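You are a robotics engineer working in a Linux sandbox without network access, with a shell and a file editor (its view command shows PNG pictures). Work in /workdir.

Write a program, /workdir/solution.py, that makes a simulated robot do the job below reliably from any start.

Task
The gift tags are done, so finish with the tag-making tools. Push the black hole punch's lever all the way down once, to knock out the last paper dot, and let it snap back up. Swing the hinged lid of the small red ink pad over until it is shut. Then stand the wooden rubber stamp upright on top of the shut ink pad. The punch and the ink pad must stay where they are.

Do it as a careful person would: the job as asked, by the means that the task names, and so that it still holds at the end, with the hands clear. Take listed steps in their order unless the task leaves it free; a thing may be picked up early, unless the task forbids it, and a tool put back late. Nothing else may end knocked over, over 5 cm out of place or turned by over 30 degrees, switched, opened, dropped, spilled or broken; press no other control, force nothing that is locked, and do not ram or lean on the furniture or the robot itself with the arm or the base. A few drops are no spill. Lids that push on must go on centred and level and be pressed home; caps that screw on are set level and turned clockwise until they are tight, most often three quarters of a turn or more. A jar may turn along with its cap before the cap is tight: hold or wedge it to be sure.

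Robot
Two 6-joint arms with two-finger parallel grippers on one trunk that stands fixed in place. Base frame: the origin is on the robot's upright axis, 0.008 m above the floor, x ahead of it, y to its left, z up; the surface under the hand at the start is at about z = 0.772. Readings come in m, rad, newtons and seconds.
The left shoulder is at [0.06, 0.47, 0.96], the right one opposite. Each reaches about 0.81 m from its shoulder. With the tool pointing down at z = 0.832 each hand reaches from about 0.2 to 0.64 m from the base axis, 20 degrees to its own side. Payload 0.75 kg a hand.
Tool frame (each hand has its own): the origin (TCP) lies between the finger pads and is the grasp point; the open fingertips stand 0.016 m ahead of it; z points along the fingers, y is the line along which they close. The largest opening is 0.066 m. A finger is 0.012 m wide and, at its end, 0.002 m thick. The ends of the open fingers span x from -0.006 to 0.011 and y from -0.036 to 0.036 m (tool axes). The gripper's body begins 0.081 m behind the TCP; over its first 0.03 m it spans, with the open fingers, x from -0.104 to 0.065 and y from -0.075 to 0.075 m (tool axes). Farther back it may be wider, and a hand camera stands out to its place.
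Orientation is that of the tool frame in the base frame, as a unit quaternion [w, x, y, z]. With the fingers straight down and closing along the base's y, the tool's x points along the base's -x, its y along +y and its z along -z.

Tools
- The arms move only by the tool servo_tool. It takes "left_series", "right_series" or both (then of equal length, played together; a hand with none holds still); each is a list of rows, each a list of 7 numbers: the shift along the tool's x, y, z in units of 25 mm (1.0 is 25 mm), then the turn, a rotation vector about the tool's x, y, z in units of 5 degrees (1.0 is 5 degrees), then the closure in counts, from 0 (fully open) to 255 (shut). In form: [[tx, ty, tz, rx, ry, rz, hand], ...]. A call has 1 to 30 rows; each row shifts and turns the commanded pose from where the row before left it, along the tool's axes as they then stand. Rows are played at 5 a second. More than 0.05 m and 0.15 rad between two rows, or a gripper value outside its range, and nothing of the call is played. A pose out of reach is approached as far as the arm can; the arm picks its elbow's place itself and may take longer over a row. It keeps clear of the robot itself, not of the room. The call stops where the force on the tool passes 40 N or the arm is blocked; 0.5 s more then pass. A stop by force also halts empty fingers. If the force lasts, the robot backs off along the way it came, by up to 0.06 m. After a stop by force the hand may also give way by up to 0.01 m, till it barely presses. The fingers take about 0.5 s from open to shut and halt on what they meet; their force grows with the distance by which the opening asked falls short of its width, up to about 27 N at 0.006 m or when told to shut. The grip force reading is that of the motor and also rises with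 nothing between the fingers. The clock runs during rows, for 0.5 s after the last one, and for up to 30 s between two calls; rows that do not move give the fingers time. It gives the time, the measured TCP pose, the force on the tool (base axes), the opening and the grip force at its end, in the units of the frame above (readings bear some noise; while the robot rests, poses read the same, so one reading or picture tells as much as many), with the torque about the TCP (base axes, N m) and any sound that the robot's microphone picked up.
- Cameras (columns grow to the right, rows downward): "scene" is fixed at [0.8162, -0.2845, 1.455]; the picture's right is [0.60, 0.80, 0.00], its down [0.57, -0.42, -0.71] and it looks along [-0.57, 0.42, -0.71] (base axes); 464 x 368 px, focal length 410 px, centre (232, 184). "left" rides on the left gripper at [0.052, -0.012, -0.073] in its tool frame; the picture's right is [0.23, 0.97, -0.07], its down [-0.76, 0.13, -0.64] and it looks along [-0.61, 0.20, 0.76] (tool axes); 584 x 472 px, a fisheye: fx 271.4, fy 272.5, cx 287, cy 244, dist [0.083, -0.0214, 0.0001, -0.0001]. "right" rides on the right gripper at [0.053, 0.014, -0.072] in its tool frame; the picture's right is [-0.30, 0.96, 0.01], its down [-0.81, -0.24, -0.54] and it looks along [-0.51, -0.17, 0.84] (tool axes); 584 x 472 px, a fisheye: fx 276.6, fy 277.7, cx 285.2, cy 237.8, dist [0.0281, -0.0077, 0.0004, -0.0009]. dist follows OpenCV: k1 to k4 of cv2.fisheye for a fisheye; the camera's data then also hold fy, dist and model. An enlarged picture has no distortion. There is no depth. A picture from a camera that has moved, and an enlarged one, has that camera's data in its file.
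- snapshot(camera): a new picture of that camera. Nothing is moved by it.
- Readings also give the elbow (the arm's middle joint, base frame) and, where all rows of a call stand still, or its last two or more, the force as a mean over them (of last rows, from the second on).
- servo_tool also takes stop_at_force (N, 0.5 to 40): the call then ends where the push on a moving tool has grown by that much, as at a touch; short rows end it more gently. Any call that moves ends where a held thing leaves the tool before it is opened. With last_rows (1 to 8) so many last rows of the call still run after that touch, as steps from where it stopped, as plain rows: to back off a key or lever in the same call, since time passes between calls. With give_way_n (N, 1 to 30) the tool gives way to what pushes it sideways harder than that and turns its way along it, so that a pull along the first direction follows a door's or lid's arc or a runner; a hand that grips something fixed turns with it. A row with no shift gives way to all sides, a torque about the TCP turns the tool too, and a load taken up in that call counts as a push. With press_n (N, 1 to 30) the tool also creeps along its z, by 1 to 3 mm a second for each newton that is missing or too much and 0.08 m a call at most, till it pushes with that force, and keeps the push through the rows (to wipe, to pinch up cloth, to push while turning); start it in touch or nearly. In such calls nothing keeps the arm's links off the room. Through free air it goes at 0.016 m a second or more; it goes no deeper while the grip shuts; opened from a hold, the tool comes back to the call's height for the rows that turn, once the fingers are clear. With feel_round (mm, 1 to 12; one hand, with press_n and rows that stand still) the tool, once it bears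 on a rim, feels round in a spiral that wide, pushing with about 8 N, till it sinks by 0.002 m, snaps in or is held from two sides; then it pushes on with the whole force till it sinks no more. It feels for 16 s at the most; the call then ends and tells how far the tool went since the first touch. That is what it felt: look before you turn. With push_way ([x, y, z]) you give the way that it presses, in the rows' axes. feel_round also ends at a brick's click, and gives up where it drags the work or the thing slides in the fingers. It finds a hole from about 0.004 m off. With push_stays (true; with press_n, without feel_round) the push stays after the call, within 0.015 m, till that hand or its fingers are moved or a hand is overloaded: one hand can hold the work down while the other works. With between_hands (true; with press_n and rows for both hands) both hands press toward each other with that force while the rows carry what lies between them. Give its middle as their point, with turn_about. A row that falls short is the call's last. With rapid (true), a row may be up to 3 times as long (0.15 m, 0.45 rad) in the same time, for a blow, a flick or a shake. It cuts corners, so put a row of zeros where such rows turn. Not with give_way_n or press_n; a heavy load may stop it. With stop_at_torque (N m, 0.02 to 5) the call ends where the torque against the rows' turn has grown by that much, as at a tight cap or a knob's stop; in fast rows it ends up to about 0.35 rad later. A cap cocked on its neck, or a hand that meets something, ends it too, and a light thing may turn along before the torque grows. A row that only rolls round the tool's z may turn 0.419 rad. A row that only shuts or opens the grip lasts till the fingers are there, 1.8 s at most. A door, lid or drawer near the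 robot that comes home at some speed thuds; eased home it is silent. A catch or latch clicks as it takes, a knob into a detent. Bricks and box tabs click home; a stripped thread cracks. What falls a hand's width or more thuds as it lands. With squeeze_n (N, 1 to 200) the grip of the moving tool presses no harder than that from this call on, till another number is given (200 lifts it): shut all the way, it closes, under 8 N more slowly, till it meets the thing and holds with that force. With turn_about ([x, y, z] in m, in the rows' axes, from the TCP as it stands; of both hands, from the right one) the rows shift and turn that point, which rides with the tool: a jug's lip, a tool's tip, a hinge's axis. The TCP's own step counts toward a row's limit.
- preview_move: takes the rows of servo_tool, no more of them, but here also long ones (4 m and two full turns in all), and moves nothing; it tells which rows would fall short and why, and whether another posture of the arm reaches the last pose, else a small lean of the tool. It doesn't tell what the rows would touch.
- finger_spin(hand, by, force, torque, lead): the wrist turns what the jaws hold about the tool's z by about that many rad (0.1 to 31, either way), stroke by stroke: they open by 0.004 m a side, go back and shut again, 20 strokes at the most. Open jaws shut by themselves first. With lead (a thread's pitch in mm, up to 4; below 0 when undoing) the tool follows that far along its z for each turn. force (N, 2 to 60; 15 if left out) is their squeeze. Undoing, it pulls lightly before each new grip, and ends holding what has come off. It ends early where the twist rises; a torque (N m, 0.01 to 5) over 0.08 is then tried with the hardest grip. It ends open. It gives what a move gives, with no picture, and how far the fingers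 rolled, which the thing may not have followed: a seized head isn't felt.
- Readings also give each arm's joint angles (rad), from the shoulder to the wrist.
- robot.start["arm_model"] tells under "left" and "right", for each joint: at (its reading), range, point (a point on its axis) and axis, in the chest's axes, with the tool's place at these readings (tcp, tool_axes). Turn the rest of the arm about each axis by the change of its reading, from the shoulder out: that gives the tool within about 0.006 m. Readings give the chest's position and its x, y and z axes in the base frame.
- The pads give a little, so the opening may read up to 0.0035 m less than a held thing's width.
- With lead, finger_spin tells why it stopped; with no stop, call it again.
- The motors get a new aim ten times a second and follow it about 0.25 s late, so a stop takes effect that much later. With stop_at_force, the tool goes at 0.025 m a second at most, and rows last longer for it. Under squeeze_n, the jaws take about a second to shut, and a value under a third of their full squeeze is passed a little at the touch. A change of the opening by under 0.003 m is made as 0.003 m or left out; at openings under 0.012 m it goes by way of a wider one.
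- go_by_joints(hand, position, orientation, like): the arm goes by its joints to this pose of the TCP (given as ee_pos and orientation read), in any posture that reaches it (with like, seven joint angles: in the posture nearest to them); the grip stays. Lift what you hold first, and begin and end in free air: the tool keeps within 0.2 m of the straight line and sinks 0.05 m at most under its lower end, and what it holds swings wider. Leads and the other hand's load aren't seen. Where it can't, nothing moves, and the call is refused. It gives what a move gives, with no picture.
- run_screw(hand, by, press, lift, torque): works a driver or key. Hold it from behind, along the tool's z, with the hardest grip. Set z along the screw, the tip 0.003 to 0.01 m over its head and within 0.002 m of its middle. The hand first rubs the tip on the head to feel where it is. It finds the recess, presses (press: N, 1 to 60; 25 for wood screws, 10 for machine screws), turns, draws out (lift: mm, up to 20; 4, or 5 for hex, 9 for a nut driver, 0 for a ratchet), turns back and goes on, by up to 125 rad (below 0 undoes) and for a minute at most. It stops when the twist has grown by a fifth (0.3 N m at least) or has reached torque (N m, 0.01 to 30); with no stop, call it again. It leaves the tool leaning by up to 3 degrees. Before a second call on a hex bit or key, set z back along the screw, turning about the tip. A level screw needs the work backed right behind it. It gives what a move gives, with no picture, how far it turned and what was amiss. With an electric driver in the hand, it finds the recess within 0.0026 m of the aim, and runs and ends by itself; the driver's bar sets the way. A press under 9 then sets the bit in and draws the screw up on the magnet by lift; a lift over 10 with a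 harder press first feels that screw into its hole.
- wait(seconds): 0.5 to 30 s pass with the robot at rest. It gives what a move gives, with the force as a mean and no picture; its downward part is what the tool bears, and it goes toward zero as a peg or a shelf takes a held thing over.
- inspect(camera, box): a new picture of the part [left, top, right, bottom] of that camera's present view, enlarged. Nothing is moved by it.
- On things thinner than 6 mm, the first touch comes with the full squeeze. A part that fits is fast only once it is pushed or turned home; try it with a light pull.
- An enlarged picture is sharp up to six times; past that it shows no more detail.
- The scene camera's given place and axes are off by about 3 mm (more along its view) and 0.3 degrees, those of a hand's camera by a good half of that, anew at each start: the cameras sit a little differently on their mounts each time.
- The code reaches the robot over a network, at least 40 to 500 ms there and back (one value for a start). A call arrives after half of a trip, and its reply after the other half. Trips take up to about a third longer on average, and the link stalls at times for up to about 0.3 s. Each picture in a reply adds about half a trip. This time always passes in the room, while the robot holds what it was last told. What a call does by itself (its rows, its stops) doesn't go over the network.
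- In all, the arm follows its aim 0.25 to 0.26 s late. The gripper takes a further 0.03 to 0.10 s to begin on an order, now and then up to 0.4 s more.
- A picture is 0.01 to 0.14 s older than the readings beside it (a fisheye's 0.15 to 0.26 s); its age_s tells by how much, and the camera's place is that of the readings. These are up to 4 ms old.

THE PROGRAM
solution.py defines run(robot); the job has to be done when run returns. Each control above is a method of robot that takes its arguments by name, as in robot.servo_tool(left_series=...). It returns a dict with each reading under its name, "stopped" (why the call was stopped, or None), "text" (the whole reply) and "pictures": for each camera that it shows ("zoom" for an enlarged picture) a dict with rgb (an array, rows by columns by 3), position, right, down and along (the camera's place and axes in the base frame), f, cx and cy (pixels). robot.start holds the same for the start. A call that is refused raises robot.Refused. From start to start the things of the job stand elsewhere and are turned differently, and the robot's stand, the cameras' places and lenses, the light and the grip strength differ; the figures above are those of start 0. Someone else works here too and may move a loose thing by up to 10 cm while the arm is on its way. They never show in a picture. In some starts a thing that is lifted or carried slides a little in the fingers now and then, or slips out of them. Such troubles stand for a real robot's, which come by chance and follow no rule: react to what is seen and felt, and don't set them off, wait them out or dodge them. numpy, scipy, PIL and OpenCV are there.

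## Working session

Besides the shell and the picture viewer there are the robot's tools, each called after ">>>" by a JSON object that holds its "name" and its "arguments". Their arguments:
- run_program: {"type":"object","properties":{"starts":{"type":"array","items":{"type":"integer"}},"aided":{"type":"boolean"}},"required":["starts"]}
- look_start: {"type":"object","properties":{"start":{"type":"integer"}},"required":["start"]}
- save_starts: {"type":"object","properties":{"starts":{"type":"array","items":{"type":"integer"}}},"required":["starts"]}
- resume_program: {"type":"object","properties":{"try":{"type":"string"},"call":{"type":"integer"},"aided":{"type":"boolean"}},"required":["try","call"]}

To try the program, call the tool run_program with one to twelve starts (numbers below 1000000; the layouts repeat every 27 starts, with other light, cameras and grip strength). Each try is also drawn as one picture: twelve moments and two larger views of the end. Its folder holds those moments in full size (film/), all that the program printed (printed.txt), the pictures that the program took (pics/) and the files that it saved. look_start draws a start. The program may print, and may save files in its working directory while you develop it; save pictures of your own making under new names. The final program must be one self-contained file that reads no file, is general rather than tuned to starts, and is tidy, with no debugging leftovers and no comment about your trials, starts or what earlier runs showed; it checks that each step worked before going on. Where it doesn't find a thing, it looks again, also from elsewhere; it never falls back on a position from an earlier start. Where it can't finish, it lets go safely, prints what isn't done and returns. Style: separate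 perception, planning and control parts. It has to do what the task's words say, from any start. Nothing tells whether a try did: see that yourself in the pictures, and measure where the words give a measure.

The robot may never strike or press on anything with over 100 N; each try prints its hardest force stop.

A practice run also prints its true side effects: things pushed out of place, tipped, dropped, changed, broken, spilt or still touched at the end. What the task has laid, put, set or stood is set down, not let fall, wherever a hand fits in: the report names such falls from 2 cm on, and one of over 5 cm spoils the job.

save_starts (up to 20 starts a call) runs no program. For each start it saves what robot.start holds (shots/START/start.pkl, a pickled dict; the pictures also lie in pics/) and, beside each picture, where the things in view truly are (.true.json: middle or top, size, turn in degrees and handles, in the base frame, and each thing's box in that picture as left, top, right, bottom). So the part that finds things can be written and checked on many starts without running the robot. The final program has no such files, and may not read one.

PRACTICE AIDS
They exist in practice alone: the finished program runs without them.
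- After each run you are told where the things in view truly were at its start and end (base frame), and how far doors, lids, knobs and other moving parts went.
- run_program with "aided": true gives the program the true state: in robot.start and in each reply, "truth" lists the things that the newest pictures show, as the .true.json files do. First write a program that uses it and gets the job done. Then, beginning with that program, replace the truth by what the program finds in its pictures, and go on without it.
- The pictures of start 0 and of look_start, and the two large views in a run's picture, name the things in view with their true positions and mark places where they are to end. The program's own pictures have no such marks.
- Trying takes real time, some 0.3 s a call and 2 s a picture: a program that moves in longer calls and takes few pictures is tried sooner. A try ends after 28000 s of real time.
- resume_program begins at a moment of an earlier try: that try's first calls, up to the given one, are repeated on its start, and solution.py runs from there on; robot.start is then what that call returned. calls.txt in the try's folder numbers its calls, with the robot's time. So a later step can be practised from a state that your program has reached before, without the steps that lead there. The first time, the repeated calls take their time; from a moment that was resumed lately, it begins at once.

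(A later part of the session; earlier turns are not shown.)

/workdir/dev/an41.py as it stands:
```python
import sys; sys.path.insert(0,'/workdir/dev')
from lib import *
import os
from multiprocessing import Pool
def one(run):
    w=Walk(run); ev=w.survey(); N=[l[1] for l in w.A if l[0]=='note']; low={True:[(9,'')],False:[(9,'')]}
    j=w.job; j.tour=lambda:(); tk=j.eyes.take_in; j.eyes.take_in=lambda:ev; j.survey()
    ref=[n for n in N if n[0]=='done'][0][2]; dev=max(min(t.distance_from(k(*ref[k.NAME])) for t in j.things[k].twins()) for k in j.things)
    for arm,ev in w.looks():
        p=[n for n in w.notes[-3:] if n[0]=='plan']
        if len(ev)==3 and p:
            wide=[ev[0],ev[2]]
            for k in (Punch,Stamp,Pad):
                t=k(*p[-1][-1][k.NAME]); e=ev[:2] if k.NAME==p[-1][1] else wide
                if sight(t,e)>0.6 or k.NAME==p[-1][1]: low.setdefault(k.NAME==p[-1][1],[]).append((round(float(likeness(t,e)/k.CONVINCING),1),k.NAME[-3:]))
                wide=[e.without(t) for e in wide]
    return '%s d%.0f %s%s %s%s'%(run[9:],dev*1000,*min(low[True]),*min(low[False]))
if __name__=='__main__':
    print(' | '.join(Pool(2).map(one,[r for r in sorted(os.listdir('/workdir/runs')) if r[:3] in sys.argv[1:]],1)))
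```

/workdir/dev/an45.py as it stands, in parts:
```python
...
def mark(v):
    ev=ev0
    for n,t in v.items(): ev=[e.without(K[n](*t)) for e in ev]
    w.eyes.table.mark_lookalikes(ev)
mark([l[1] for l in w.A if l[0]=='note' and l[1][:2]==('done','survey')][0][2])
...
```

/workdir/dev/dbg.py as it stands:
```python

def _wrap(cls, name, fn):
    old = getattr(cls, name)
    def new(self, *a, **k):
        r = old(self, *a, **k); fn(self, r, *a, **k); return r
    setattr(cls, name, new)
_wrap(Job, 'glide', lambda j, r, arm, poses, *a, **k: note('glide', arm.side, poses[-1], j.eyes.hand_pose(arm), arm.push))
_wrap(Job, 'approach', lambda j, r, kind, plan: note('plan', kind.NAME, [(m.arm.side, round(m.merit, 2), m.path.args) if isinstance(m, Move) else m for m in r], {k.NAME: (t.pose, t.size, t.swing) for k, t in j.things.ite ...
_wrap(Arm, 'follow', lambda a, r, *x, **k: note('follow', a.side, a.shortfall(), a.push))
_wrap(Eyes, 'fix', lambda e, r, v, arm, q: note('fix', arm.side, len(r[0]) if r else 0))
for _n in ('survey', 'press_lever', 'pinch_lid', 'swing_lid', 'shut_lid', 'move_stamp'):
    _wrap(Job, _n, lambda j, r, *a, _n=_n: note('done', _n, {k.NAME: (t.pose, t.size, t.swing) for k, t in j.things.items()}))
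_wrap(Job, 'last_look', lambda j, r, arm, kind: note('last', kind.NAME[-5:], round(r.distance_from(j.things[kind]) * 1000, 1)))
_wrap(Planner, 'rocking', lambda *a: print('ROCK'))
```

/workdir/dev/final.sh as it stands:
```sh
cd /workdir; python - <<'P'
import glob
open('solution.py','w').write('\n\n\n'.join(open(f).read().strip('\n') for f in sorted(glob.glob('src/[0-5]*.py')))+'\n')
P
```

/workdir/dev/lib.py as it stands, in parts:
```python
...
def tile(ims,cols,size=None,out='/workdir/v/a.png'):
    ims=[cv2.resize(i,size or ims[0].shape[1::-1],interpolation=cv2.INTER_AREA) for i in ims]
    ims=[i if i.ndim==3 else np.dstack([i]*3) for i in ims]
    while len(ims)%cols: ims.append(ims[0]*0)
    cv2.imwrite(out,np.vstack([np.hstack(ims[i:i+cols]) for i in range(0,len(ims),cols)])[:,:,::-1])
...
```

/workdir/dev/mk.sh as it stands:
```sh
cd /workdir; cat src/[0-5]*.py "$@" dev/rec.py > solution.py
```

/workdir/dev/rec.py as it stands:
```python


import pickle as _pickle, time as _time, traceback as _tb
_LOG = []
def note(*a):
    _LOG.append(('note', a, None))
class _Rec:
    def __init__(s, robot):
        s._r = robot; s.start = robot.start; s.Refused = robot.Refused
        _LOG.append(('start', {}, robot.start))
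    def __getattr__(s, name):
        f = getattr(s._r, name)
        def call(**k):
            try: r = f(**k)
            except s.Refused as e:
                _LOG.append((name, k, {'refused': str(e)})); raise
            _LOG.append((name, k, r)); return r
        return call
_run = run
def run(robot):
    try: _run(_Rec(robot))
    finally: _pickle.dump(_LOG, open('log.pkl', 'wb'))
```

```bash
cd /workdir && export OMP_NUM_THREADS=1 OPENBLAS_NUM_THREADS=1 && cat dev/an35.py && time python dev/an41.py 052 053 && sed -i 's/w.eyes.table.mark_lookalikes(ev)/w.eyes.table.lookalikes=lookalikes(ev)/' dev/an45.py && python dev/an45.py | head -3 | cut -c1-170
```

```text
import sys; sys.path.insert(0,'/workdir/dev')
from lib import *
import os
runs={}
for r in sorted(os.listdir('/workdir/runs')):
    if r[:3] in ('013','015','016','021','022','023','027','029','030','031','034','041','045','051','052','053'): runs[int(r.split('start')[1])]=r
for st,r in sorted(runs.items())[int(sys.argv[1])::2]:
    try:
        w=Walk(r); ev=w.survey(); j=w.job; j.tour=lambda:(); j.eyes.take_in=lambda:ev
        t=time.time(); j.survey(); z,T=true_things(st if st<40 else st%27); out=[]
        for k,th in j.things.items():
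            d=(th.place-T[k].place)[:2]*1000; a=wrapped(bearing(th.pose[:3,0])-bearing(T[k].pose[:3,0]),np.pi if k is Stamp else 2*np.pi)
            out.append('%d/%d/%d'%(np.linalg.norm(d),abs(np.degrees(a)),100*likeness(th,ev))); ev=[e.without(th) for e in ev]
        print(st,*out,'' if j.things[Pad].swing==0 and j.things[Stamp].tilt<0.01 else 'BAD',end='| ',flush=True)
    except Exception as e: print(st,'ERR',repr(e),end='| ')
113 d2 1.8amp 1.6amp | 118 d0 1.7amp 1.7amp | 119 d0 1.8amp 1.5pad | 120 d0 1.8amp 1.8amp | 121 d0 1.6amp 1.3amp | 122 d1 1.7amp 1.7amp | 123 d0 1.5amp 1.4amp | 124 d0 1.6amp 2.1pad | 125 d0 1.7amp 1.5amp | 126 d0 1.3amp 1.5amp | 127 d0 1.7amp 1.8amp | 128 d3 1.8amp 1.7amp | 129 d0 1.8amp 1.7amp | 130 d0 2.0amp 1.8amp | 131 d1 1.6amp 1.3amp | 132 d0 1.8amp 1.7amp | 133 d0 1.8amp 1.6amp | 161 d0 1.8amp 1.8amp
[ 450.75 -189.25  774.36] 0.0 0.84 now (array([ 450.75, -189.25,  774.36]), np.float64(0.0), np.float64(0.84), np.float64(2.31))
[498.18   9.88 790.36] 1.57 0.69 now (array([498.11,   9.92, 790.36]), np.float64(1.57), np.float64(0.69), np.float64(1.5))
[ 605.75 -276.5   774.36] 0.0 0.22 now (array([ 557.24, -103.42,  811.01]), np.float64(1.92), np.float64(0.48), np.float64(0.37))
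real	5m7.760s
user	9m41.058s
sys	0m2.358s
```

```bash
cd /workdir && export OMP_NUM_THREADS=1 OPENBLAS_NUM_THREADS=1 && cp -r src /tmp/src_ctx8c && (python dev/an35.py 0 > /tmp/r0.txt 2>&1 & python dev/an35.py 1 > /tmp/r1.txt 2>&1; wait); cat /tmp/r0.txt; echo; cat /tmp/r1.txt
```

```text
Still running in the background as job /tmp/bash_jobs.1000/6a54f54b0c11 (pid 30734).
```

View /workdir/runs/056_start2709/film.png

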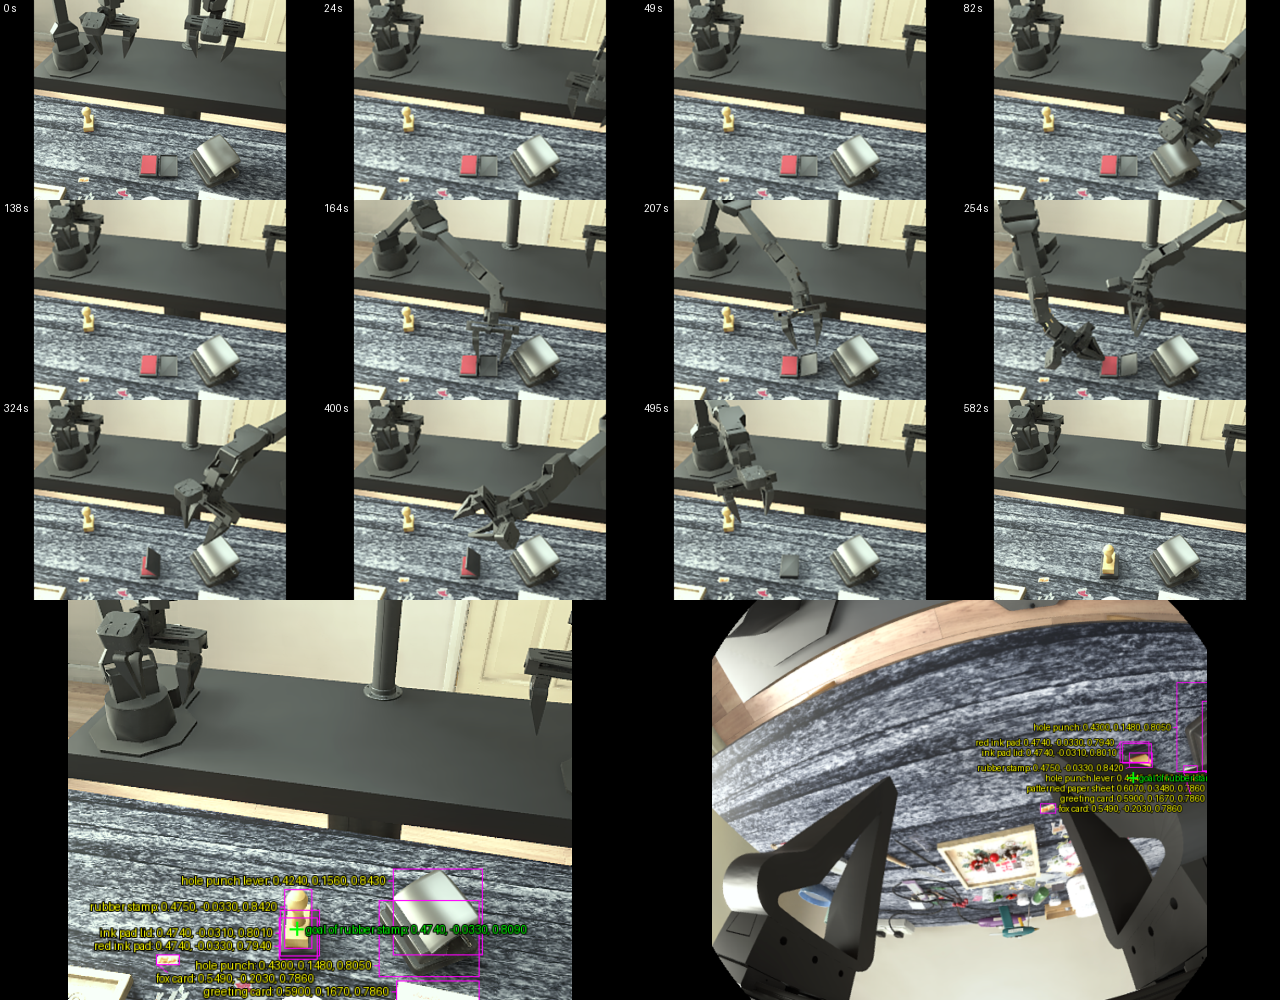

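```bash
cd /workdir && cat /tmp/r0.txt; echo; cat /tmp/r1.txt; echo; bash dev/final.sh && python -m py_compile solution.py && awk 'length>120' solution.py | wc -l && python - <<'P'
import ast,re,collections
s=open('/workdir/solution.py').read(); t=ast.parse(s)
c=collections.Counter(re.findall(r'[A-Za-z_]\w*',s))
names={n.name for n in ast.walk(t) if isinstance(n,(ast.FunctionDef,ast.ClassDef))}|{n.id for n in ast.walk(t) if isinstance(n,ast.Name) and isinstance(n.ctx,ast.Store)}|{a.name for n in ast.walk(t) if isinstance(n,ast.ImportFrom) for a in n.names}
print([n for n in names if c[n]<2])
P
grep -n "^# [A-Z]" solution.py
```

```text
3 2/0/55 1/0/101 2/0/55 | 5 4/1/53 4/0/86 4/0/70 | 7 5/0/63 5/0/89 6/0/63 | 9 5/1/55 5/0/104 4/0/69 | 11 3/0/70 3/0/89 3/0/65 | 13 2/0/50 1/0/84 1/0/58 | 15 6/0/49 5/0/77 4/0/59 | 17 2/1/66 4/0/91 3/0/64 | 19 7/0/64 6/0/96 7/0/68 | 21 4/0/59 1/0/91 1/0/61 | 23 5/0/65 5/0/80 6/0/64 | 25 2/0/57 2/0/96 3/0/65 | 30 2/0/46 1/0/96 1/0/56 | 35 5/0/60 4/0/93 5/0/61 | 40 3/0/50 3/1/95 3/0/55 | 45 11/0/61 11/0/92 12/0/63 | 49 5/0/62 3/0/91 3/0/63 | 53 8/0/56 5/0/95 6/0/57 | 80 5/0/49 3/0/91 4/0/56 | 108 7/0/59 8/0/91 8/0/65 | 110 7/0/64 6/0/80 5/0/70 | 112 2/0/58 3/0/95 2/0/62 | 114 1/0/68 1/0/95 1/0/69 | 117 0/0/51 1/0/95 1/0/64 | 119 7/0/70 6/0/87 6/0/73 | 121 4/0/52 4/0/85 3/0/59 | 123 7/0/57 5/0/78 6/0/53 | 125 7/1/65 7/0/92 7/0/63 | 127 5/0/63 3/0/93 3/0/75 | 129 14/0/61 13/0/91 13/1/63 | 131 4/0/68 2/0/79 2/0/65 | 133 8/0/56 8/0/97 7/0/65 | 161 2/0/57 2/0/92 1/0/56 | 1028 9/0/64 6/0/81 7/0/59 | 20502 4/0/49 2/0/96 1/0/66 | 98765 6/0/55 4/0/90 5/0/56 | 470004 5/0/60 5/0/77 7/0/57 | 
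4 2/0/58 5/0/93 4/0/69 | 6 7/0/61 5/0/101 5/0/66 | 8 5/0/62 3/0/64 3/0/50 | 10 6/0/60 5/0/102 6/0/67 | 12 2/0/65 3/0/90 4/0/63 | 14 4/0/65 4/0/95 4/0/65 | 16 6/1/64 3/0/97 4/0/68 | 18 1/0/59 0/0/92 1/0/62 | 20 6/0/61 6/1/96 5/0/59 | 22 5/0/63 3/0/97 3/0/66 | 24 3/0/47 3/0/93 3/0/68 | 26 1/1/57 3/0/100 3/0/58 | 31 4/0/59 2/0/95 1/0/64 | 36 12/0/51 11/0/91 10/0/67 | 41 6/0/63 5/0/94 4/0/65 | 47 4/0/59 4/0/75 3/0/62 | 51 4/1/47 3/0/90 3/0/62 | 67 3/0/52 4/0/93 3/0/58 | 107 3/0/58 4/0/87 4/0/54 | 109 0/1/65 2/0/105 2/0/65 | 111 3/0/48 1/0/96 2/0/57 | 113 6/0/58 5/0/89 5/0/65 | 115 7/0/61 5/0/87 4/0/60 | 118 3/1/69 4/0/85 4/0/69 | 120 3/0/67 2/0/94 3/0/67 | 122 4/0/60 5/0/91 6/0/61 | 124 5/0/61 6/0/88 5/0/66 | 126 2/0/60 3/0/64 3/0/63 | 128 6/0/60 6/0/91 6/0/61 | 130 15/0/64 8/0/87 9/0/67 | 132 3/0/48 3/0/87 3/0/63 | 134 4/0/56 4/0/94 4/0/57 | 1001 6/0/65 6/0/81 5/0/70 | 5555 6/1/61 3/0/95 4/0/62 | 77777 6/2/66 7/0/93 7/0/63 | 333333 3/0/60 2/0/86 1/0/65 | 765432 5/1/54 8/0/95 7/0/66 | 
0
['run']
20:# Geometry
145:# The robot's build
271:# Perception: cameras, the table map, and where the hands truly are
621:# Perception: the things
866:# The first steps of a fit: shift, turn, size and swing. A zero holds that value fixed.
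1113:# Planning
1290:# The lid's swings along its path, and the places in that path that have a name.
1525:# Control
1666:# The job
```

```bash
cd /workdir && cp solution.py /tmp/solution_8c.py && (nohup sh -c 'for i in $(seq 1 500); do free -m | awk "/Mem/{print \$7}"; sleep 3; done' > /tmp/mem.log 2>&1 &) ; echo ok
```

```text
ok
```

>>> {"name": "run_program", "arguments": {"starts": [2712,2713,2714,2715,2716,2717,2718,2719,2720,2721,2722,2723]}}

```text
start 2712: the program ran to its end; ended at 394 s after 163 calls; force stops 0; side effects: none; picture: runs/057_start2712/film.png
truly, at the start (base frame, m): hole punch lever middle [0.476, 0.222, 0.839], turned to -0.0 degrees (shut 0.0, open 16.0); ink pad lid middle [0.444, -0.031, 0.793], turned to -0.0 degrees (shut 0.0, open 180.0); rubber stamp middle [0.378, -0.135, 0.822], turned 76.0 degrees; red ink pad middle [0.425, 0.023, 0.791], turned -160.0 degrees; hole punch middle [0.482, 0.23, 0.801], turned -39.0 degrees; fox card middle [0.578, -0.145, 0.783], turned 178.0 degrees; foam tape roll middle [0.642, 0.085, 0.787], turned -93.0 degrees; paper hat cutout middle [0.621, -0.006, 0.784], turned 85.0 degrees; greeting card middle [0.633, 0.243, 0.783], turned -144.0 degrees; plywood sledge shape middle [0.65, 0.017, 0.785], turned 66.0 degrees; paper poinsettia middle [0.653, 0.02, 0.783], turned 59.0 degrees; frosted paper sprig middle [0.637, -0.074, 0.783], turned 42.0 degrees; paper poinsettia middle [0.671, 0.034, 0.783], turned -18.0 degrees; paper baubles cutout middle [0.663, -0.019, 0.784], turned -134.0 degrees; paper deer cutout middle [0.659, -0.094, 0.784], turned 20.0 degrees; paper poinsettia middle [0.684, 0.012, 0.783], turned -5.0 degrees
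truly, at the end (base frame, m): hole punch lever middle [0.476, 0.222, 0.839], turned to -0.0 degrees (shut 0.0, open 16.0); ink pad lid middle [0.427, 0.025, 0.798], turned to 180.0 degrees (shut 0.0, open 180.0); rubber stamp middle [0.428, 0.027, 0.839], turned 20.0 degrees; red ink pad middle [0.427, 0.027, 0.791], turned -159.0 degrees; hole punch middle [0.482, 0.23, 0.801], turned -39.0 degrees; clear wrapper middle [0.6, -0.402, 0.788], its own corners [[0.566, -0.395, 0.783], [0.572, -0.42, 0.783], [0.633, -0.4, 0.783], [0.63, -0.386, 0.783]], 72% lying open; fox card middle [0.578, -0.145, 0.783], turned 178.0 degrees
truly, parts that move: hole punch lever turns from 0 (shut) to 16 (open) degrees: -0 at the start, -0 to 16 on the way, -0 at the end; ink pad lid turns from 0 (shut) to 180 (open) degrees: -0 at the start, -0 to 180 on the way, 180 at the end
Done: the punch was pressed once, and the stamp stands on the shut ink pad.

start 2713: the program ran to its end; ended at 337 s after 164 calls; force stops 0; side effects: none; picture: runs/057_start2713/film.png
truly, at the start (base frame, m): hole punch lever middle [0.442, 0.128, 0.839], turned to -0.0 degrees (shut 0.0, open 16.0); ink pad lid middle [0.461, 0.022, 0.795], turned to -0.0 degrees (shut 0.0, open 180.0); rubber stamp middle [0.398, -0.274, 0.823], turned 19.0 degrees; red ink pad middle [0.444, -0.032, 0.792], turned -17.0 degrees; hole punch middle [0.452, 0.125, 0.802], turned -108.0 degrees; fox card middle [0.578, -0.214, 0.785], turned 169.0 degrees; greeting card middle [0.583, 0.173, 0.784], turned -78.0 degrees; paper hat cutout middle [0.589, -0.079, 0.785], turned 70.0 degrees; frosted paper sprig middle [0.636, -0.156, 0.784], turned 51.0 degrees; foam tape roll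 middle [0.615, 0.001, 0.789], turned -84.0 degrees; patterned paper sheet middle [0.579, 0.345, 0.785], its own corners [[0.512, 0.408, 0.785], [0.516, 0.278, 0.784], [0.646, 0.282, 0.784], [0.642, 0.412, 0.784]], 100% lying open; paper deer cutout middle [0.661, -0.172, 0.785], turned 29.0 degrees; plywood sledge shape middle [0.634, -0.064, 0.787], turned 76.0 degrees; paper baubles cutout middle [0.653, -0.097, 0.785], turned -125.0 degrees; paper poinsettia middle [0.637, -0.061, 0.784], turned 69.0 degrees; paper snowball cutout middle [0.67, -0.083, 0.785], turned 18.0 degrees
truly, at the end (base frame, m): hole punch lever middle [0.443, 0.128, 0.839], turned to -0.0 degrees (shut 0.0, open 16.0); ink pad lid middle [0.447, -0.034, 0.799], turned to 180.0 degrees (shut 0.0, open 180.0); rubber stamp middle [0.448, -0.033, 0.84], turned -13.0 degrees; red ink pad middle [0.446, -0.035, 0.792], turned -13.0 degrees; hole punch middle [0.452, 0.125, 0.802], turned -109.0 degrees; patterned paper sheet middle [0.579, 0.345, 0.785], its own corners [[0.512, 0.408, 0.785], [0.516, 0.278, 0.784], [0.646, 0.282, 0.784], [0.642, 0.412, 0.784]], 100% lying open; fox card middle [0.578, -0.214, 0.785], turned 169.0 degrees; greeting card middle [0.583, 0.173, 0.784], turned -78.0 degrees
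truly, parts that move: hole punch lever turns from 0 (shut) to 16 (open) degrees: -0 at the start, -0 to 16 on the way, -0 at the end; ink pad lid turns from 0 (shut) to 180 (open) degrees: -0 at the start, -0 to 180 on the way, 180 at the end
Done: the punch was pressed once, and the stamp stands on the shut ink pad.

start 2714: the program ran to its end; ended at 389 s after 188 calls; force stops 0; side effects: none; picture: runs/057_start2714/film.png
truly, at the start (base frame, m): hole punch lever middle [0.437, 0.191, 0.839], turned to -0.0 degrees (shut 0.0, open 16.0); ink pad lid middle [0.555, -0.026, 0.795], turned to -0.0 degrees (shut 0.0, open 180.0); rubber stamp middle [0.466, -0.1, 0.823], turned 38.0 degrees; red ink pad middle [0.519, 0.018, 0.792], turned -141.0 degrees; hole punch middle [0.447, 0.19, 0.802], turned -97.0 degrees; greeting card middle [0.593, 0.235, 0.785], turned -77.0 degrees; foam tape roll middle [0.616, 0.064, 0.789], turned -88.0 degrees; paper hat cutout middle [0.596, -0.019, 0.785], turned 103.0 degrees; fox card middle [0.608, -0.074, 0.785], turned -52.0 degrees; paper poinsettia middle [0.633, 0.0, 0.784], turned 65.0 degrees; plywood sledge shape middle [0.63, -0.003, 0.787], turned 72.0 degrees; patterned paper sheet middle [0.604, 0.409, 0.785], its own corners [[0.542, 0.476, 0.785], [0.537, 0.346, 0.784], [0.667, 0.342, 0.785], [0.672, 0.472, 0.784]], 100% lying open; paper poinsettia middle [0.65, 0.016, 0.785], turned -13.0 degrees; frosted paper sprig middle [0.627, -0.095, 0.784], turned 47.0 degrees; paper deer cutout middle [0.65, -0.112, 0.785], turned 25.0 degrees; paper baubles cutout middle [0.647, -0.037, 0.786], turned -129.0 degrees
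truly, at the end (base frame, m): hole punch lever middle [0.437, 0.191, 0.839], turned to -0.0 degrees (shut 0.0, open 16.0); ink pad lid middle [0.521, 0.019, 0.799], turned to 180.0 degrees (shut 0.0, open 180.0); rubber stamp middle [0.523, 0.022, 0.841], turned 38.0 degrees; red ink pad middle [0.52, 0.02, 0.792], turned -142.0 degrees; hole punch middle [0.447, 0.19, 0.802], turned -97.0 degrees; greeting card middle [0.593, 0.235, 0.785], turned -77.0 degrees
truly, parts that move: hole punch lever turns from 0 (shut) to 16 (open) degrees: -0 at the start, -0 to 16 on the way, -0 at the end; ink pad lid turns from 0 (shut) to 180 (open) degrees: -0 at the start, -0 to 180 on the way, 180 at the end
Done: the punch was pressed once, and the stamp stands on the shut ink pad.

start 2715: the program ran to its end; ended at 682 s after 349 calls; force stops 0; side effects: ink pad tipped; ink pad was pushed out of place; ink pad is still touched; picture: runs/057_start2715/film.png
truly, at the start (base frame, m): hole punch lever middle [0.449, 0.196, 0.842], turned to -0.0 degrees (shut 0.0, open 16.0); ink pad lid middle [0.505, 0.099, 0.798], turned to -0.0 degrees (shut 0.0, open 180.0); rubber stamp middle [0.574, -0.225, 0.827], turned -103.0 degrees; red ink pad middle [0.473, 0.052, 0.796], turned -35.0 degrees; fox card middle [0.585, -0.081, 0.788], turned -13.0 degrees; hole punch middle [0.459, 0.197, 0.805], turned -84.0 degrees; paper hat cutout middle [0.637, -0.017, 0.788], turned 121.0 degrees; frosted paper sprig middle [0.667, -0.08, 0.788], turned 52.0 degrees; plywood sledge shape middle [0.664, 0.012, 0.79], turned 76.0 degrees; paper poinsettia middle [0.667, 0.015, 0.788], turned 69.0 degrees; paper deer cutout middle [0.692, -0.096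, 0.789], turned 30.0 degrees; paper baubles cutout middle [0.683, -0.021, 0.789], turned -124.0 degrees; foam tape roll middle [0.645, 0.077, 0.792], turned -84.0 degrees; paper poinsettia middle [0.682, 0.032, 0.788], turned -8.0 degrees; paper snowball cutout middle [0.701, -0.008, 0.788], turned 18.0 degrees; paper leaf middle [0.713, -0.049, 0.788], turned -29.0 degrees
truly, at the end (base frame, m): hole punch lever middle [0.449, 0.196, 0.842], turned to -0.0 degrees (shut 0.0, open 16.0); ink pad lid middle [0.265, -0.321, 0.988], turned to -0.0 degrees (shut 0.0, open 180.0); rubber stamp middle [0.574, -0.225, 0.827], turned -103.0 degrees; red ink pad middle [0.245, -0.347, 1.035], turned -4.0 degrees; hole punch middle [0.459, 0.197, 0.805], turned -84.0 degrees; greeting card middle [0.617, 0.244, 0.788], turned -29.0 degrees
truly, parts that move: hole punch lever turns from 0 (shut) to 16 (open) degrees: -0 at the start, -0 to 16 on the way, -0 at the end; ink pad lid turns from 0 (shut) to 180 (open) degrees: -0 at the start, -0 to 76.9 on the way, -0 at the end
Trouble: the fingers have missed the lid.
Trouble: the lid is still in its catch.
Trouble: the hands cannot get at the rubber stamp.
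Trouble: the rubber stamp is nowhere to be seen.
Trouble: the rubber stamp is nowhere to be seen.
Trouble: the ink pad is nowhere to be seen.
Trouble: the ink pad is nowhere to be seen.
Trouble: the rubber stamp is nowhere to be seen.
Not done: standing the stamp on the ink pad.

start 2716: the program ran to its end; ended at 353 s after 167 calls; force stops 0; side effects: none; picture: runs/057_start2716/film.png
truly, at the start (base frame, m): hole punch lever middle [0.54, 0.222, 0.841], turned to -0.0 degrees (shut 0.0, open 16.0); ink pad lid middle [0.406, 0.098, 0.794], turned to -0.0 degrees (shut 0.0, open 180.0); rubber stamp middle [0.474, -0.2, 0.822], turned 167.0 degrees; red ink pad middle [0.462, 0.102, 0.791], turned 93.0 degrees; hole punch middle [0.548, 0.229, 0.802], turned -47.0 degrees; greeting card middle [0.698, 0.263, 0.784], turned -40.0 degrees; patterned paper sheet middle [0.701, 0.43, 0.784], its own corners [[0.638, 0.496, 0.784], [0.635, 0.366, 0.783], [0.764, 0.363, 0.784], [0.768, 0.493, 0.783]], 100% lying open; fox card middle [0.676, -0.15, 0.784], turned -72.0 degrees; paper hat cutout middle [0.688, 0.003, 0.784], turned 118.0 degrees; foam tape roll middle [0.715, 0.084, 0.788], turned -88.0 degrees
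truly, at the end (base frame, m): hole punch lever middle [0.54, 0.222, 0.841], turned to -0.0 degrees (shut 0.0, open 16.0); ink pad lid middle [0.465, 0.101, 0.798], turned to 180.0 degrees (shut 0.0, open 180.0); rubber stamp middle [0.469, 0.101, 0.84], turned 96.0 degrees; red ink pad middle [0.466, 0.101, 0.791], turned 96.0 degrees; hole punch middle [0.548, 0.229, 0.802], turned -47.0 degrees
truly, parts that move: hole punch lever turns from 0 (shut) to 16 (open) degrees: -0 at the start, -0 to 16 on the way, -0 at the end; ink pad lid turns from 0 (shut) to 180 (open) degrees: -0 at the start, -0 to 180 on the way, 180 at the end
Done: the punch was pressed once, and the stamp stands on the shut ink pad.

start 2717: the program ran to its end; ended at 454 s after 186 calls; force stops 0; side effects: none; picture: runs/057_start2717/film.png
truly, at the start (base frame, m): hole punch lever middle [0.453, 0.209, 0.842], turned to -0.0 degrees (shut 0.0, open 16.0); ink pad lid middle [0.507, -0.018, 0.795], turned to -0.0 degrees (shut 0.0, open 180.0); rubber stamp middle [0.414, -0.074, 0.823], turned 177.0 degrees; red ink pad middle [0.502, -0.074, 0.792], turned -6.0 degrees; hole punch middle [0.464, 0.21, 0.803], turned -82.0 degrees; fox card middle [0.557, -0.154, 0.785], turned -60.0 degrees; paper hat cutout middle [0.576, -0.014, 0.785], turned 127.0 degrees; foam tape roll middle [0.611, 0.059, 0.789], turned -92.0 degrees; frosted paper sprig middle [0.611, -0.1, 0.784], turned 44.0 degrees; greeting card middle [0.603, 0.239, 0.784], turned -77.0 degrees; paper deer cutout middle [0.634, -0.119, 0.785], turned 22.0 degrees; paper poinsettia middle [0.624, -0.006, 0.784], turned 61.0 degrees; clear wrapper middle [0.584, -0.428, 0.789],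 its own corners [[0.55, -0.423, 0.784], [0.557, -0.448, 0.784], [0.617, -0.426, 0.784], [0.613, -0.412, 0.785]], 72% lying open; paper baubles cutout middle [0.636, -0.044, 0.785], turned -132.0 degrees; paper poinsettia middle [0.641, 0.009, 0.785], turned -16.0 degrees; paper leaf sprig middle [0.695, -0.111, 0.785], turned -70.0 degrees
truly, at the end (base frame, m): hole punch lever middle [0.454, 0.208, 0.842], turned to -0.0 degrees (shut 0.0, open 16.0); ink pad lid middle [0.503, -0.075, 0.799], turned to 180.0 degrees (shut 0.0, open 180.0); rubber stamp middle [0.504, -0.076, 0.84], turned 175.0 degrees; red ink pad middle [0.503, -0.077, 0.792], turned -5.0 degrees; hole punch middle [0.464, 0.21, 0.803], turned -82.0 degrees; fox card middle [0.557, -0.154, 0.785], turned -60.0 degrees; clear wrapper middle [0.584, -0.428, 0.789], its own corners [[0.55, -0.423, 0.784], [0.557, -0.448, 0.784], [0.617, -0.426, 0.784], [0.613, -0.412, 0.785]], 72% lying open; greeting card middle [0.603, 0.239, 0.784], turned -77.0 degrees
truly, parts that move: hole punch lever turns from 0 (shut) to 16 (open) degrees: -0 at the start, -0 to 16 on the way, -0 at the end; ink pad lid turns from 0 (shut) to 180 (open) degrees: -0 at the start, -0 to 180 on the way, 180 at the end
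Done: the punch was pressed once, and the stamp stands on the shut ink pad.

start 2718: the program ran to its end; ended at 385 s after 177 calls; force stops 0; side effects: none; picture: runs/057_start2718/film.png
truly, at the start (base frame, m): hole punch lever middle [0.439, 0.162, 0.832], turned to -0.0 degrees (shut 0.0, open 16.0); ink pad lid middle [0.439, -0.047, 0.788], turned to -0.0 degrees (shut 0.0, open 180.0); rubber stamp middle [0.467, -0.163, 0.816], turned 173.0 degrees; red ink pad middle [0.432, 0.009, 0.785], turned -173.0 degrees; hole punch middle [0.448, 0.161, 0.795], turned -94.0 degrees; greeting card middle [0.591, 0.211, 0.777], turned -81.0 degrees; fox card middle [0.555, -0.116, 0.778], turned -69.0 degrees; foam tape roll middle [0.608, 0.037, 0.782], turned -89.0 degrees; paper hat cutout middle [0.59, -0.055, 0.778], turned 94.0 degrees; frosted paper sprig middle [0.617, -0.122, 0.777], turned 47.0 degrees; plywood sledge shape middle [0.622, -0.03, 0.779], turned 71.0 degrees; paper poinsettia middle [0.625, -0.027, 0.777], turned 64.0 degrees; paper poinsettia middle [0.641, -0.011, 0.778], turned -13.0 degrees; paper deer cutout middle [0.64, -0.139, 0.778], turned 25.0 degrees; paper baubles cutout middle [0.638, -0.064, 0.778], turned -129.0 degrees; paper poinsettia middle [0.656, -0.032, 0.777], turned 0.0 degrees
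truly, at the end (base frame, m): hole punch lever middle [0.438, 0.162, 0.832], turned to -0.0 degrees (shut 0.0, open 16.0); ink pad lid middle [0.433, 0.011, 0.792], turned to 180.0 degrees (shut 0.0, open 180.0); rubber stamp middle [0.432, 0.012, 0.833], turned -179.0 degrees; red ink pad middle [0.433, 0.013, 0.785], turned -178.0 degrees; hole punch middle [0.448, 0.161, 0.795], turned -94.0 degrees; fox card middle [0.555, -0.116, 0.778], turned -69.0 degrees; greeting card middle [0.591, 0.211, 0.777], turned -81.0 degrees; patterned paper sheet middle [0.601, 0.382, 0.777], its own corners [[0.539, 0.45, 0.777], [0.533, 0.32, 0.777], [0.663, 0.315, 0.777], [0.668, 0.444, 0.777]], 100% lying open
truly, parts that move: hole punch lever turns from 0 (shut) to 16 (open) degrees: -0 at the start, -0 to 16 on the way, -0 at the end; ink pad lid turns from 0 (shut) to 180 (open) degrees: -0 at the start, -0 to 180 on the way, 180 at the end
Done: the punch was pressed once, and the stamp stands on the shut ink pad.

start 2719: the program ran to its end; ended at 429 s after 195 calls; force stops 0; side effects: none; picture: runs/057_start2719/film.png
truly, at the start (base frame, m): hole punch lever middle [0.464, 0.162, 0.83], turned to -0.0 degrees (shut 0.0, open 16.0); ink pad lid middle [0.409, 0.031, 0.783], turned to -0.0 degrees (shut 0.0, open 180.0); rubber stamp middle [0.418, -0.071, 0.812], turned 121.0 degrees; red ink pad middle [0.355, 0.047, 0.781], turned -107.0 degrees; hole punch middle [0.474, 0.164, 0.791], turned -83.0 degrees; fox card middle [0.543, -0.174, 0.773], turned -50.0 degrees; paper hat cutout middle [0.582, -0.071, 0.774], turned 68.0 degrees
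truly, at the end (base frame, m): hole punch lever middle [0.464, 0.162, 0.83], turned to -0.0 degrees (shut 0.0, open 16.0); ink pad lid middle [0.353, 0.048, 0.788], turned to 180.0 degrees (shut 0.0, open 180.0); rubber stamp middle [0.357, 0.047, 0.829], turned -108.0 degrees; red ink pad middle [0.352, 0.048, 0.781], turned -108.0 degrees; hole punch middle [0.475, 0.164, 0.791], turned -83.0 degrees; fox card middle [0.543, -0.174, 0.773], turned -50.0 degrees
truly, parts that move: hole punch lever turns from 0 (shut) to 16 (open) degrees: -0 at the start, -0 to 16 on the way, -0 at the end; ink pad lid turns from 0 (shut) to 180 (open) degrees: -0 at the start, -0 to 180 on the way, 180 at the end
Done: the punch was pressed once, and the stamp stands on the shut ink pad.

start 2720: the program ran to its end; ended at 329 s after 161 calls; force stops 0; side effects: none; picture: runs/057_start2720/film.png
truly, at the start (base frame, m): hole punch lever middle [0.485, 0.195, 0.842], turned to -0.0 degrees (shut 0.0, open 16.0); ink pad lid middle [0.408, 0.0, 0.798], turned to -0.0 degrees (shut 0.0, open 180.0); rubber stamp middle [0.449, -0.21, 0.826], turned -36.0 degrees; red ink pad middle [0.457, 0.026, 0.795], turned 118.0 degrees; fox card middle [0.534, -0.159, 0.788], turned -104.0 degrees; paper hat cutout middle [0.599, -0.056, 0.788], turned 44.0 degrees
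truly, at the end (base frame, m): hole punch lever middle [0.485, 0.194, 0.842], turned to -0.0 degrees (shut 0.0, open 16.0); ink pad lid middle [0.461, 0.025, 0.802], turned to 180.0 degrees (shut 0.0, open 180.0); rubber stamp middle [0.465, 0.028, 0.844], turned -58.0 degrees; red ink pad middle [0.463, 0.026, 0.795], turned 120.0 degrees; hole punch middle [0.493, 0.189, 0.805], turned -122.0 degrees; fox card middle [0.534, -0.159, 0.788], turned -104.0 degrees; clear wrapper middle [0.572, -0.452, 0.793], its own corners [[0.539, -0.444, 0.787], [0.543, -0.469, 0.787], [0.605, -0.453, 0.787], [0.602, -0.438, 0.788]], 72% lying open
truly, parts that move: hole punch lever turns from 0 (shut) to 16 (open) degrees: -0 at the start, -0 to 16 on the way, -0 at the end; ink pad lid turns from 0 (shut) to 180 (open) degrees: -0 at the start, -0 to 180 on the way, 180 at the end
Done: the punch was pressed once, and the stamp stands on the shut ink pad.

start 2721: the program ran to its end; ended at 325 s after 160 calls; force stops 0; side effects: none; picture: runs/057_start2721/film.png
truly, at the start (base frame, m): hole punch lever middle [0.459, 0.167, 0.835], turned to -0.0 degrees (shut 0.0, open 16.0); ink pad lid middle [0.29, -0.072, 0.791], turned to -0.0 degrees (shut 0.0, open 180.0); rubber stamp middle [0.333, -0.186, 0.82], turned 153.0 degrees; red ink pad middle [0.345, -0.064, 0.789], turned 99.0 degrees; hole punch middle [0.468, 0.165, 0.799], turned -103.0 degrees; fox card middle [0.579, -0.126, 0.781], turned -49.0 degrees; paper hat cutout middle [0.594, -0.057, 0.782], turned 72.0 degrees; frosted paper sprig middle [0.625, -0.132, 0.781], turned 45.0 degrees; paper deer cutout middle [0.648, -0.151, 0.782], turned 23.0 degrees; foam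 tape roll middle [0.623, 0.027, 0.785], turned -91.0 degrees; plywood sledge shape middle [0.634, -0.041, 0.783], turned 69.0 degrees; paper baubles cutout middle [0.649, -0.076, 0.782], turned -131.0 degrees; paper poinsettia middle [0.637, -0.038, 0.781], turned 62.0 degrees
truly, at the end (base frame, m): hole punch lever middle [0.459, 0.167, 0.835], turned to -0.0 degrees (shut 0.0, open 16.0); ink pad lid middle [0.344, -0.063, 0.796], turned to 180.0 degrees (shut 0.0, open 180.0); rubber stamp middle [0.347, -0.062, 0.837], turned 101.0 degrees; red ink pad middle [0.346, -0.063, 0.789], turned 101.0 degrees; hole punch middle [0.469, 0.165, 0.799], turned -103.0 degrees
truly, parts that move: hole punch lever turns from 0 (shut) to 16 (open) degrees: -0 at the start, -0 to 16 on the way, -0 at the end; ink pad lid turns from 0 (shut) to 180 (open) degrees: -0 at the start, -0 to 180 on the way, 180 at the end
Done: the punch was pressed once, and the stamp stands on the shut ink pad.

start 2722: the program ran to its end; ended at 318 s after 152 calls; force stops 0; side effects: none; picture: runs/057_start2722/film.png
truly, at the start (base frame, m): hole punch lever middle [0.437, 0.126, 0.839], turned to -0.0 degrees (shut 0.0, open 16.0); ink pad lid middle [0.435, -0.119, 0.792], turned to -0.0 degrees (shut 0.0, open 180.0); rubber stamp middle [0.446, -0.221, 0.821], turned -129.0 degrees; red ink pad middle [0.449, -0.064, 0.79], turned 165.0 degrees; fox card middle [0.554, -0.151, 0.782], turned -100.0 degrees; hole punch middle [0.446, 0.122, 0.8], turned -115.0 degrees; frosted paper sprig middle [0.598, -0.171, 0.782], turned 43.0 degrees; paper hat cutout middle [0.563, -0.09, 0.783], turned 69.0 degrees; paper deer cutout middle [0.62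, -0.19, 0.783], turned 21.0 degrees; paper baubles cutout middle [0.623, -0.115, 0.783], turned -133.0 degrees; plywood sledge shape middle [0.609, -0.08, 0.784], turned 67.0 degrees; paper leaf middle [0.648, -0.147, 0.782], turned -38.0 degrees; paper poinsettia middle [0.612, -0.077, 0.782], turned 60.0 degrees; small paper poinsettia middle [0.653, -0.104, 0.783], turned 86.0 degrees; paper leaf sprig middle [0.682, -0.182, 0.782], turned -71.0 degrees; paper poinsettia middle [0.643, -0.084, 0.782], turned -4.0 degrees
truly, at the end (base frame, m): hole punch lever middle [0.437, 0.126, 0.839], turned to -0.0 degrees (shut 0.0, open 16.0); ink pad lid middle [0.45, -0.062, 0.797], turned to 180.0 degrees (shut 0.0, open 180.0); rubber stamp middle [0.45, -0.062, 0.838], turned 160.0 degrees; red ink pad middle [0.45, -0.061, 0.79], turned 160.0 degrees; hole punch middle [0.447, 0.122, 0.8], turned -115.0 degrees; fox card middle [0.554, -0.151, 0.782], turned -100.0 degrees; greeting card middle [0.591, 0.171, 0.782], turned -86.0 degrees; patterned paper sheet middle [0.614, 0.333, 0.782], its own corners [[0.556, 0.405, 0.782], [0.542, 0.275, 0.782], [0.671, 0.261, 0.782], [0.685, 0.391, 0.782]], 100% lying open; clear wrapper middle [0.568, -0.499, 0.787], its own corners [[0.534, -0.494, 0.782], [0.541, -0.518, 0.782], [0.601, -0.497, 0.782], [0.597, -0.483, 0.782]], 72% lying open
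truly, parts that move: hole punch lever turns from 0 (shut) to 16 (open) degrees: -0 at the start, -0 to 16 on the way, -0 at the end; ink pad lid turns from 0 (shut) to 180 (open) degrees: -0 at the start, -0 to 180 on the way, 180 at the end
Done: the punch was pressed once, and the stamp stands on the shut ink pad.

start 2723: the program ran to its end; ended at 342 s after 162 calls; force stops 0; side effects: none; picture: runs/057_start2723/film.png
truly, at the start (base frame, m): hole punch lever middle [0.489, 0.214, 0.841], turned to -0.0 degrees (shut 0.0, open 16.0); ink pad lid middle [0.403, 0.01, 0.796], turned to -0.0 degrees (shut 0.0, open 180.0); rubber stamp middle [0.576, -0.151, 0.824], turned 165.0 degrees; red ink pad middle [0.45, 0.042, 0.793], turned 124.0 degrees; fox card middle [0.606, -0.09, 0.786], turned -91.0 degrees; paper hat cutout middle [0.613, -0.025, 0.786], turned 92.0 degrees
truly, at the end (base frame, m): hole punch lever middle [0.489, 0.214, 0.841], turned to -0.0 degrees (shut 0.0, open 16.0); ink pad lid middle [0.451, 0.042, 0.8], turned to 180.0 degrees (shut 0.0, open 180.0); rubber stamp middle [0.454, 0.042, 0.841], turned 127.0 degrees; red ink pad middle [0.452, 0.043, 0.793], turned 127.0 degrees; hole punch middle [0.498, 0.219, 0.803], turned -59.0 degrees; clear wrapper middle [0.596, -0.428, 0.79], its own corners [[0.562, -0.421, 0.785], [0.568, -0.446, 0.785], [0.629, -0.428, 0.785], [0.626, -0.413, 0.786]], 72% lying open
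truly, parts that move: hole punch lever turns from 0 (shut) to 16 (open) degrees: -0 at the start, -0 to 16 on the way, -0 at the end; ink pad lid turns from 0 (shut) to 180 (open) degrees: -0 at the start, -0 to 180 on the way, 180 at the end
Done: the punch was pressed once, and the stamp stands on the shut ink pad.
```

View /workdir/runs/057_start2715/film.png

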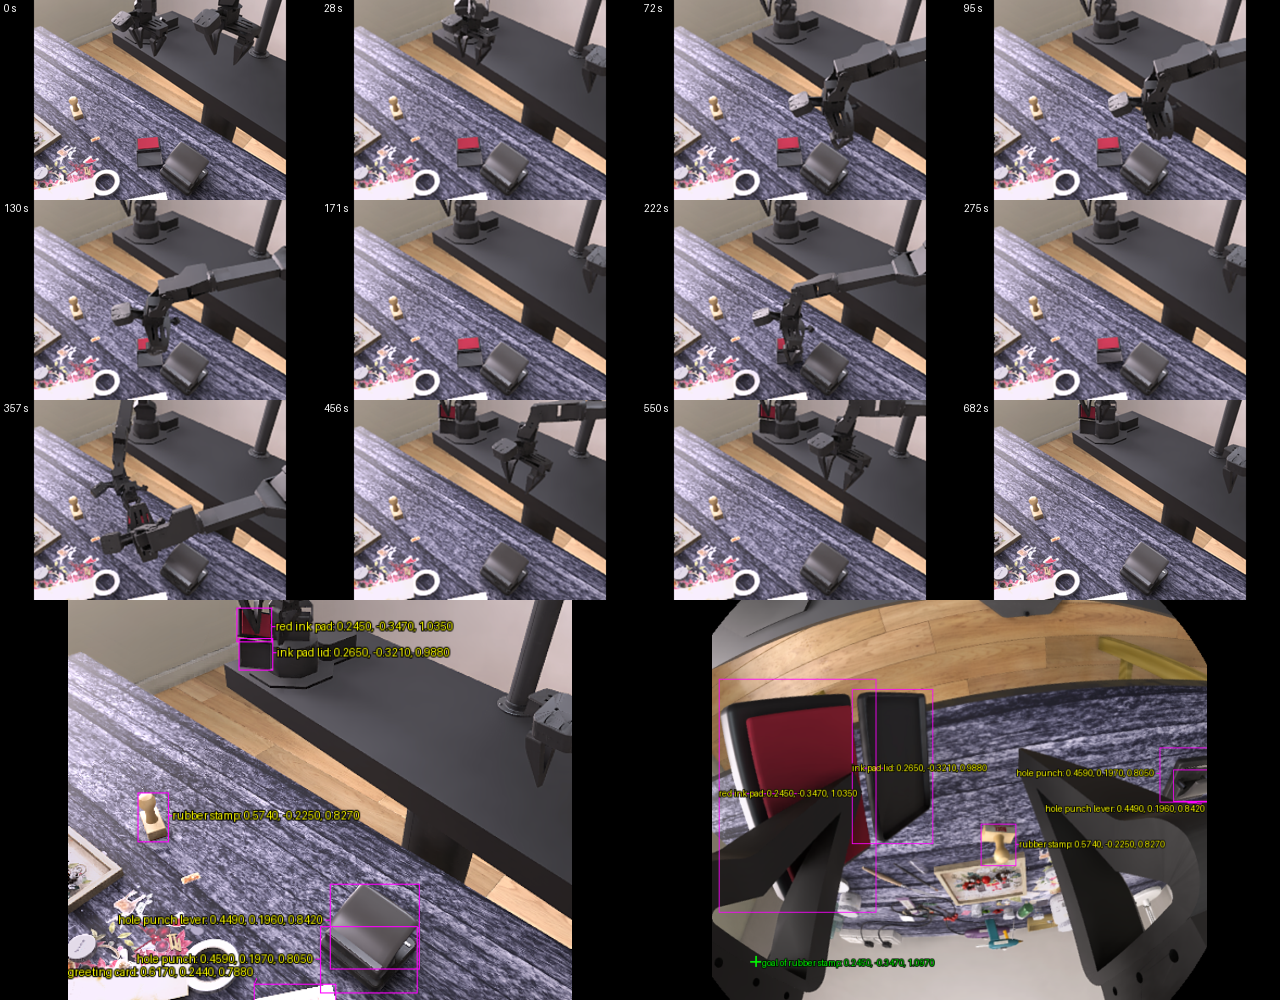

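```bash
cd /workdir && bash dev/mk.sh dev/dbg.py && python - <<'P'
import sys; sys.path.insert(0,'dev')
from lib import *
d='runs/057_start2715/pics/'
tile([cv2.imread(d+n+'.png')[:,:,::-1] for n in ('070_left','071_zoom','140_left','141_zoom','195_left','196_zoom','204_left','205_zoom')],4,(380,310))
P
```

```text
(no output)
```

View /workdir/v/a.png

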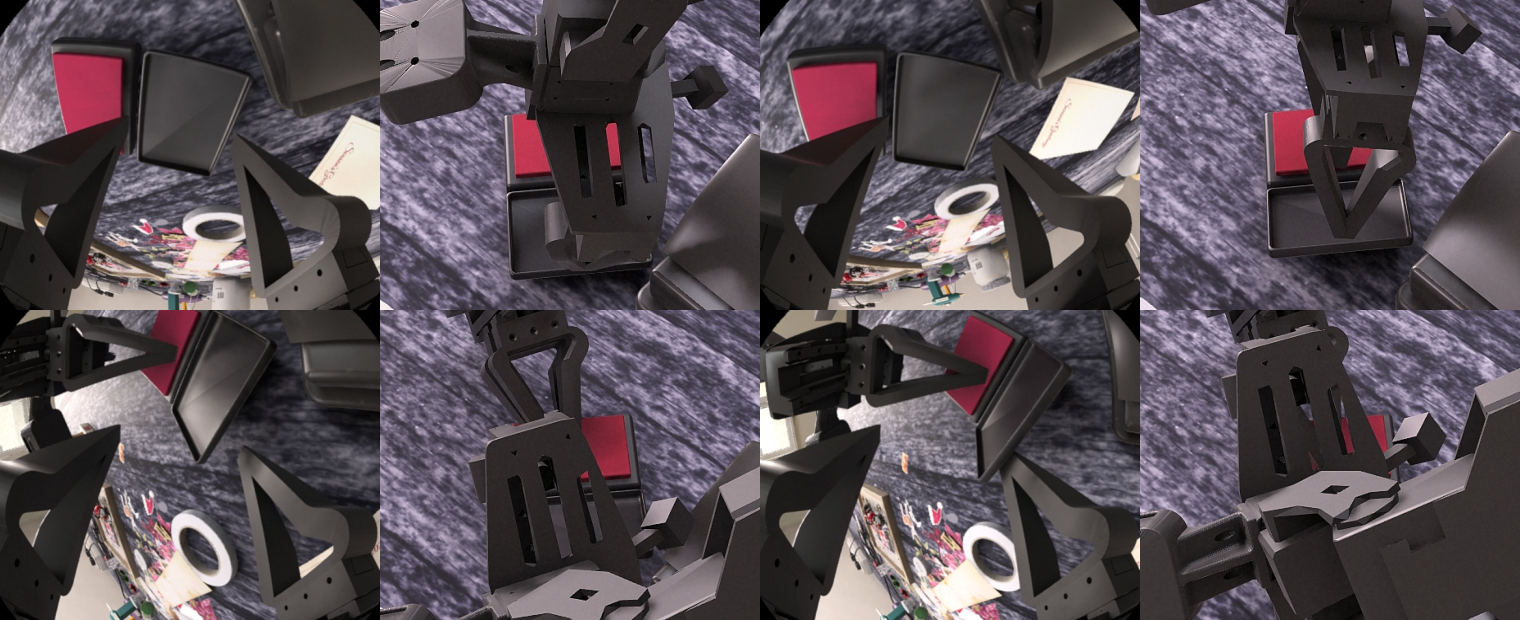

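>>> {"name": "run_program", "arguments": {"starts": [2715]}}

```text
start 2715: the program ran to its end; ended at 294 s after 157 calls; force stops 0; side effects: none; picture: runs/058_start2715/film.png
truly, at the start (base frame, m): hole punch lever middle [0.449, 0.196, 0.842], turned to -0.0 degrees (shut 0.0, open 16.0); ink pad lid middle [0.505, 0.099, 0.798], turned to -0.0 degrees (shut 0.0, open 180.0); rubber stamp middle [0.574, -0.225, 0.827], turned -103.0 degrees; red ink pad middle [0.473, 0.052, 0.796], turned -35.0 degrees; fox card middle [0.585, -0.081, 0.788], turned -13.0 degrees; hole punch middle [0.459, 0.197, 0.805], turned -84.0 degrees; paper hat cutout middle [0.637, -0.017, 0.788], turned 121.0 degrees; frosted paper sprig middle [0.667, -0.08, 0.788], turned 52.0 degrees; plywood sledge shape middle [0.664, 0.012, 0.79], turned 76.0 degrees; paper poinsettia middle [0.667, 0.015, 0.788], turned 69.0 degrees; paper deer cutout middle [0.692, -0.096, 0.789], turned 30.0 degrees; paper baubles cutout middle [0.683, -0.021, 0.789], turned -124.0 degrees; foam tape roll middle [0.645, 0.077, 0.792], turned -84.0 degrees; paper poinsettia middle [0.682, 0.032, 0.788], turned -8.0 degrees; paper snowball cutout middle [0.701, -0.008, 0.788], turned 18.0 degrees; paper leaf middle [0.713, -0.049, 0.788], turned -29.0 degrees
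truly, at the end (base frame, m): hole punch lever middle [0.45, 0.196, 0.842], turned to -0.0 degrees (shut 0.0, open 16.0); ink pad lid middle [0.474, 0.051, 0.803], turned to 180.0 degrees (shut 0.0, open 180.0); rubber stamp middle [0.472, 0.051, 0.844], turned -34.0 degrees; red ink pad middle [0.473, 0.05, 0.796], turned -35.0 degrees; hole punch middle [0.459, 0.197, 0.805], turned -84.0 degrees; greeting card middle [0.617, 0.244, 0.788], turned -29.0 degrees
truly, parts that move: hole punch lever turns from 0 (shut) to 16 (open) degrees: -0 at the start, -0 to 16 on the way, -0 at the end; ink pad lid turns from 0 (shut) to 180 (open) degrees: -0 at the start, -0 to 180 on the way, 180 at the end
Done: the punch was pressed once, and the stamp stands on the shut ink pad.
```

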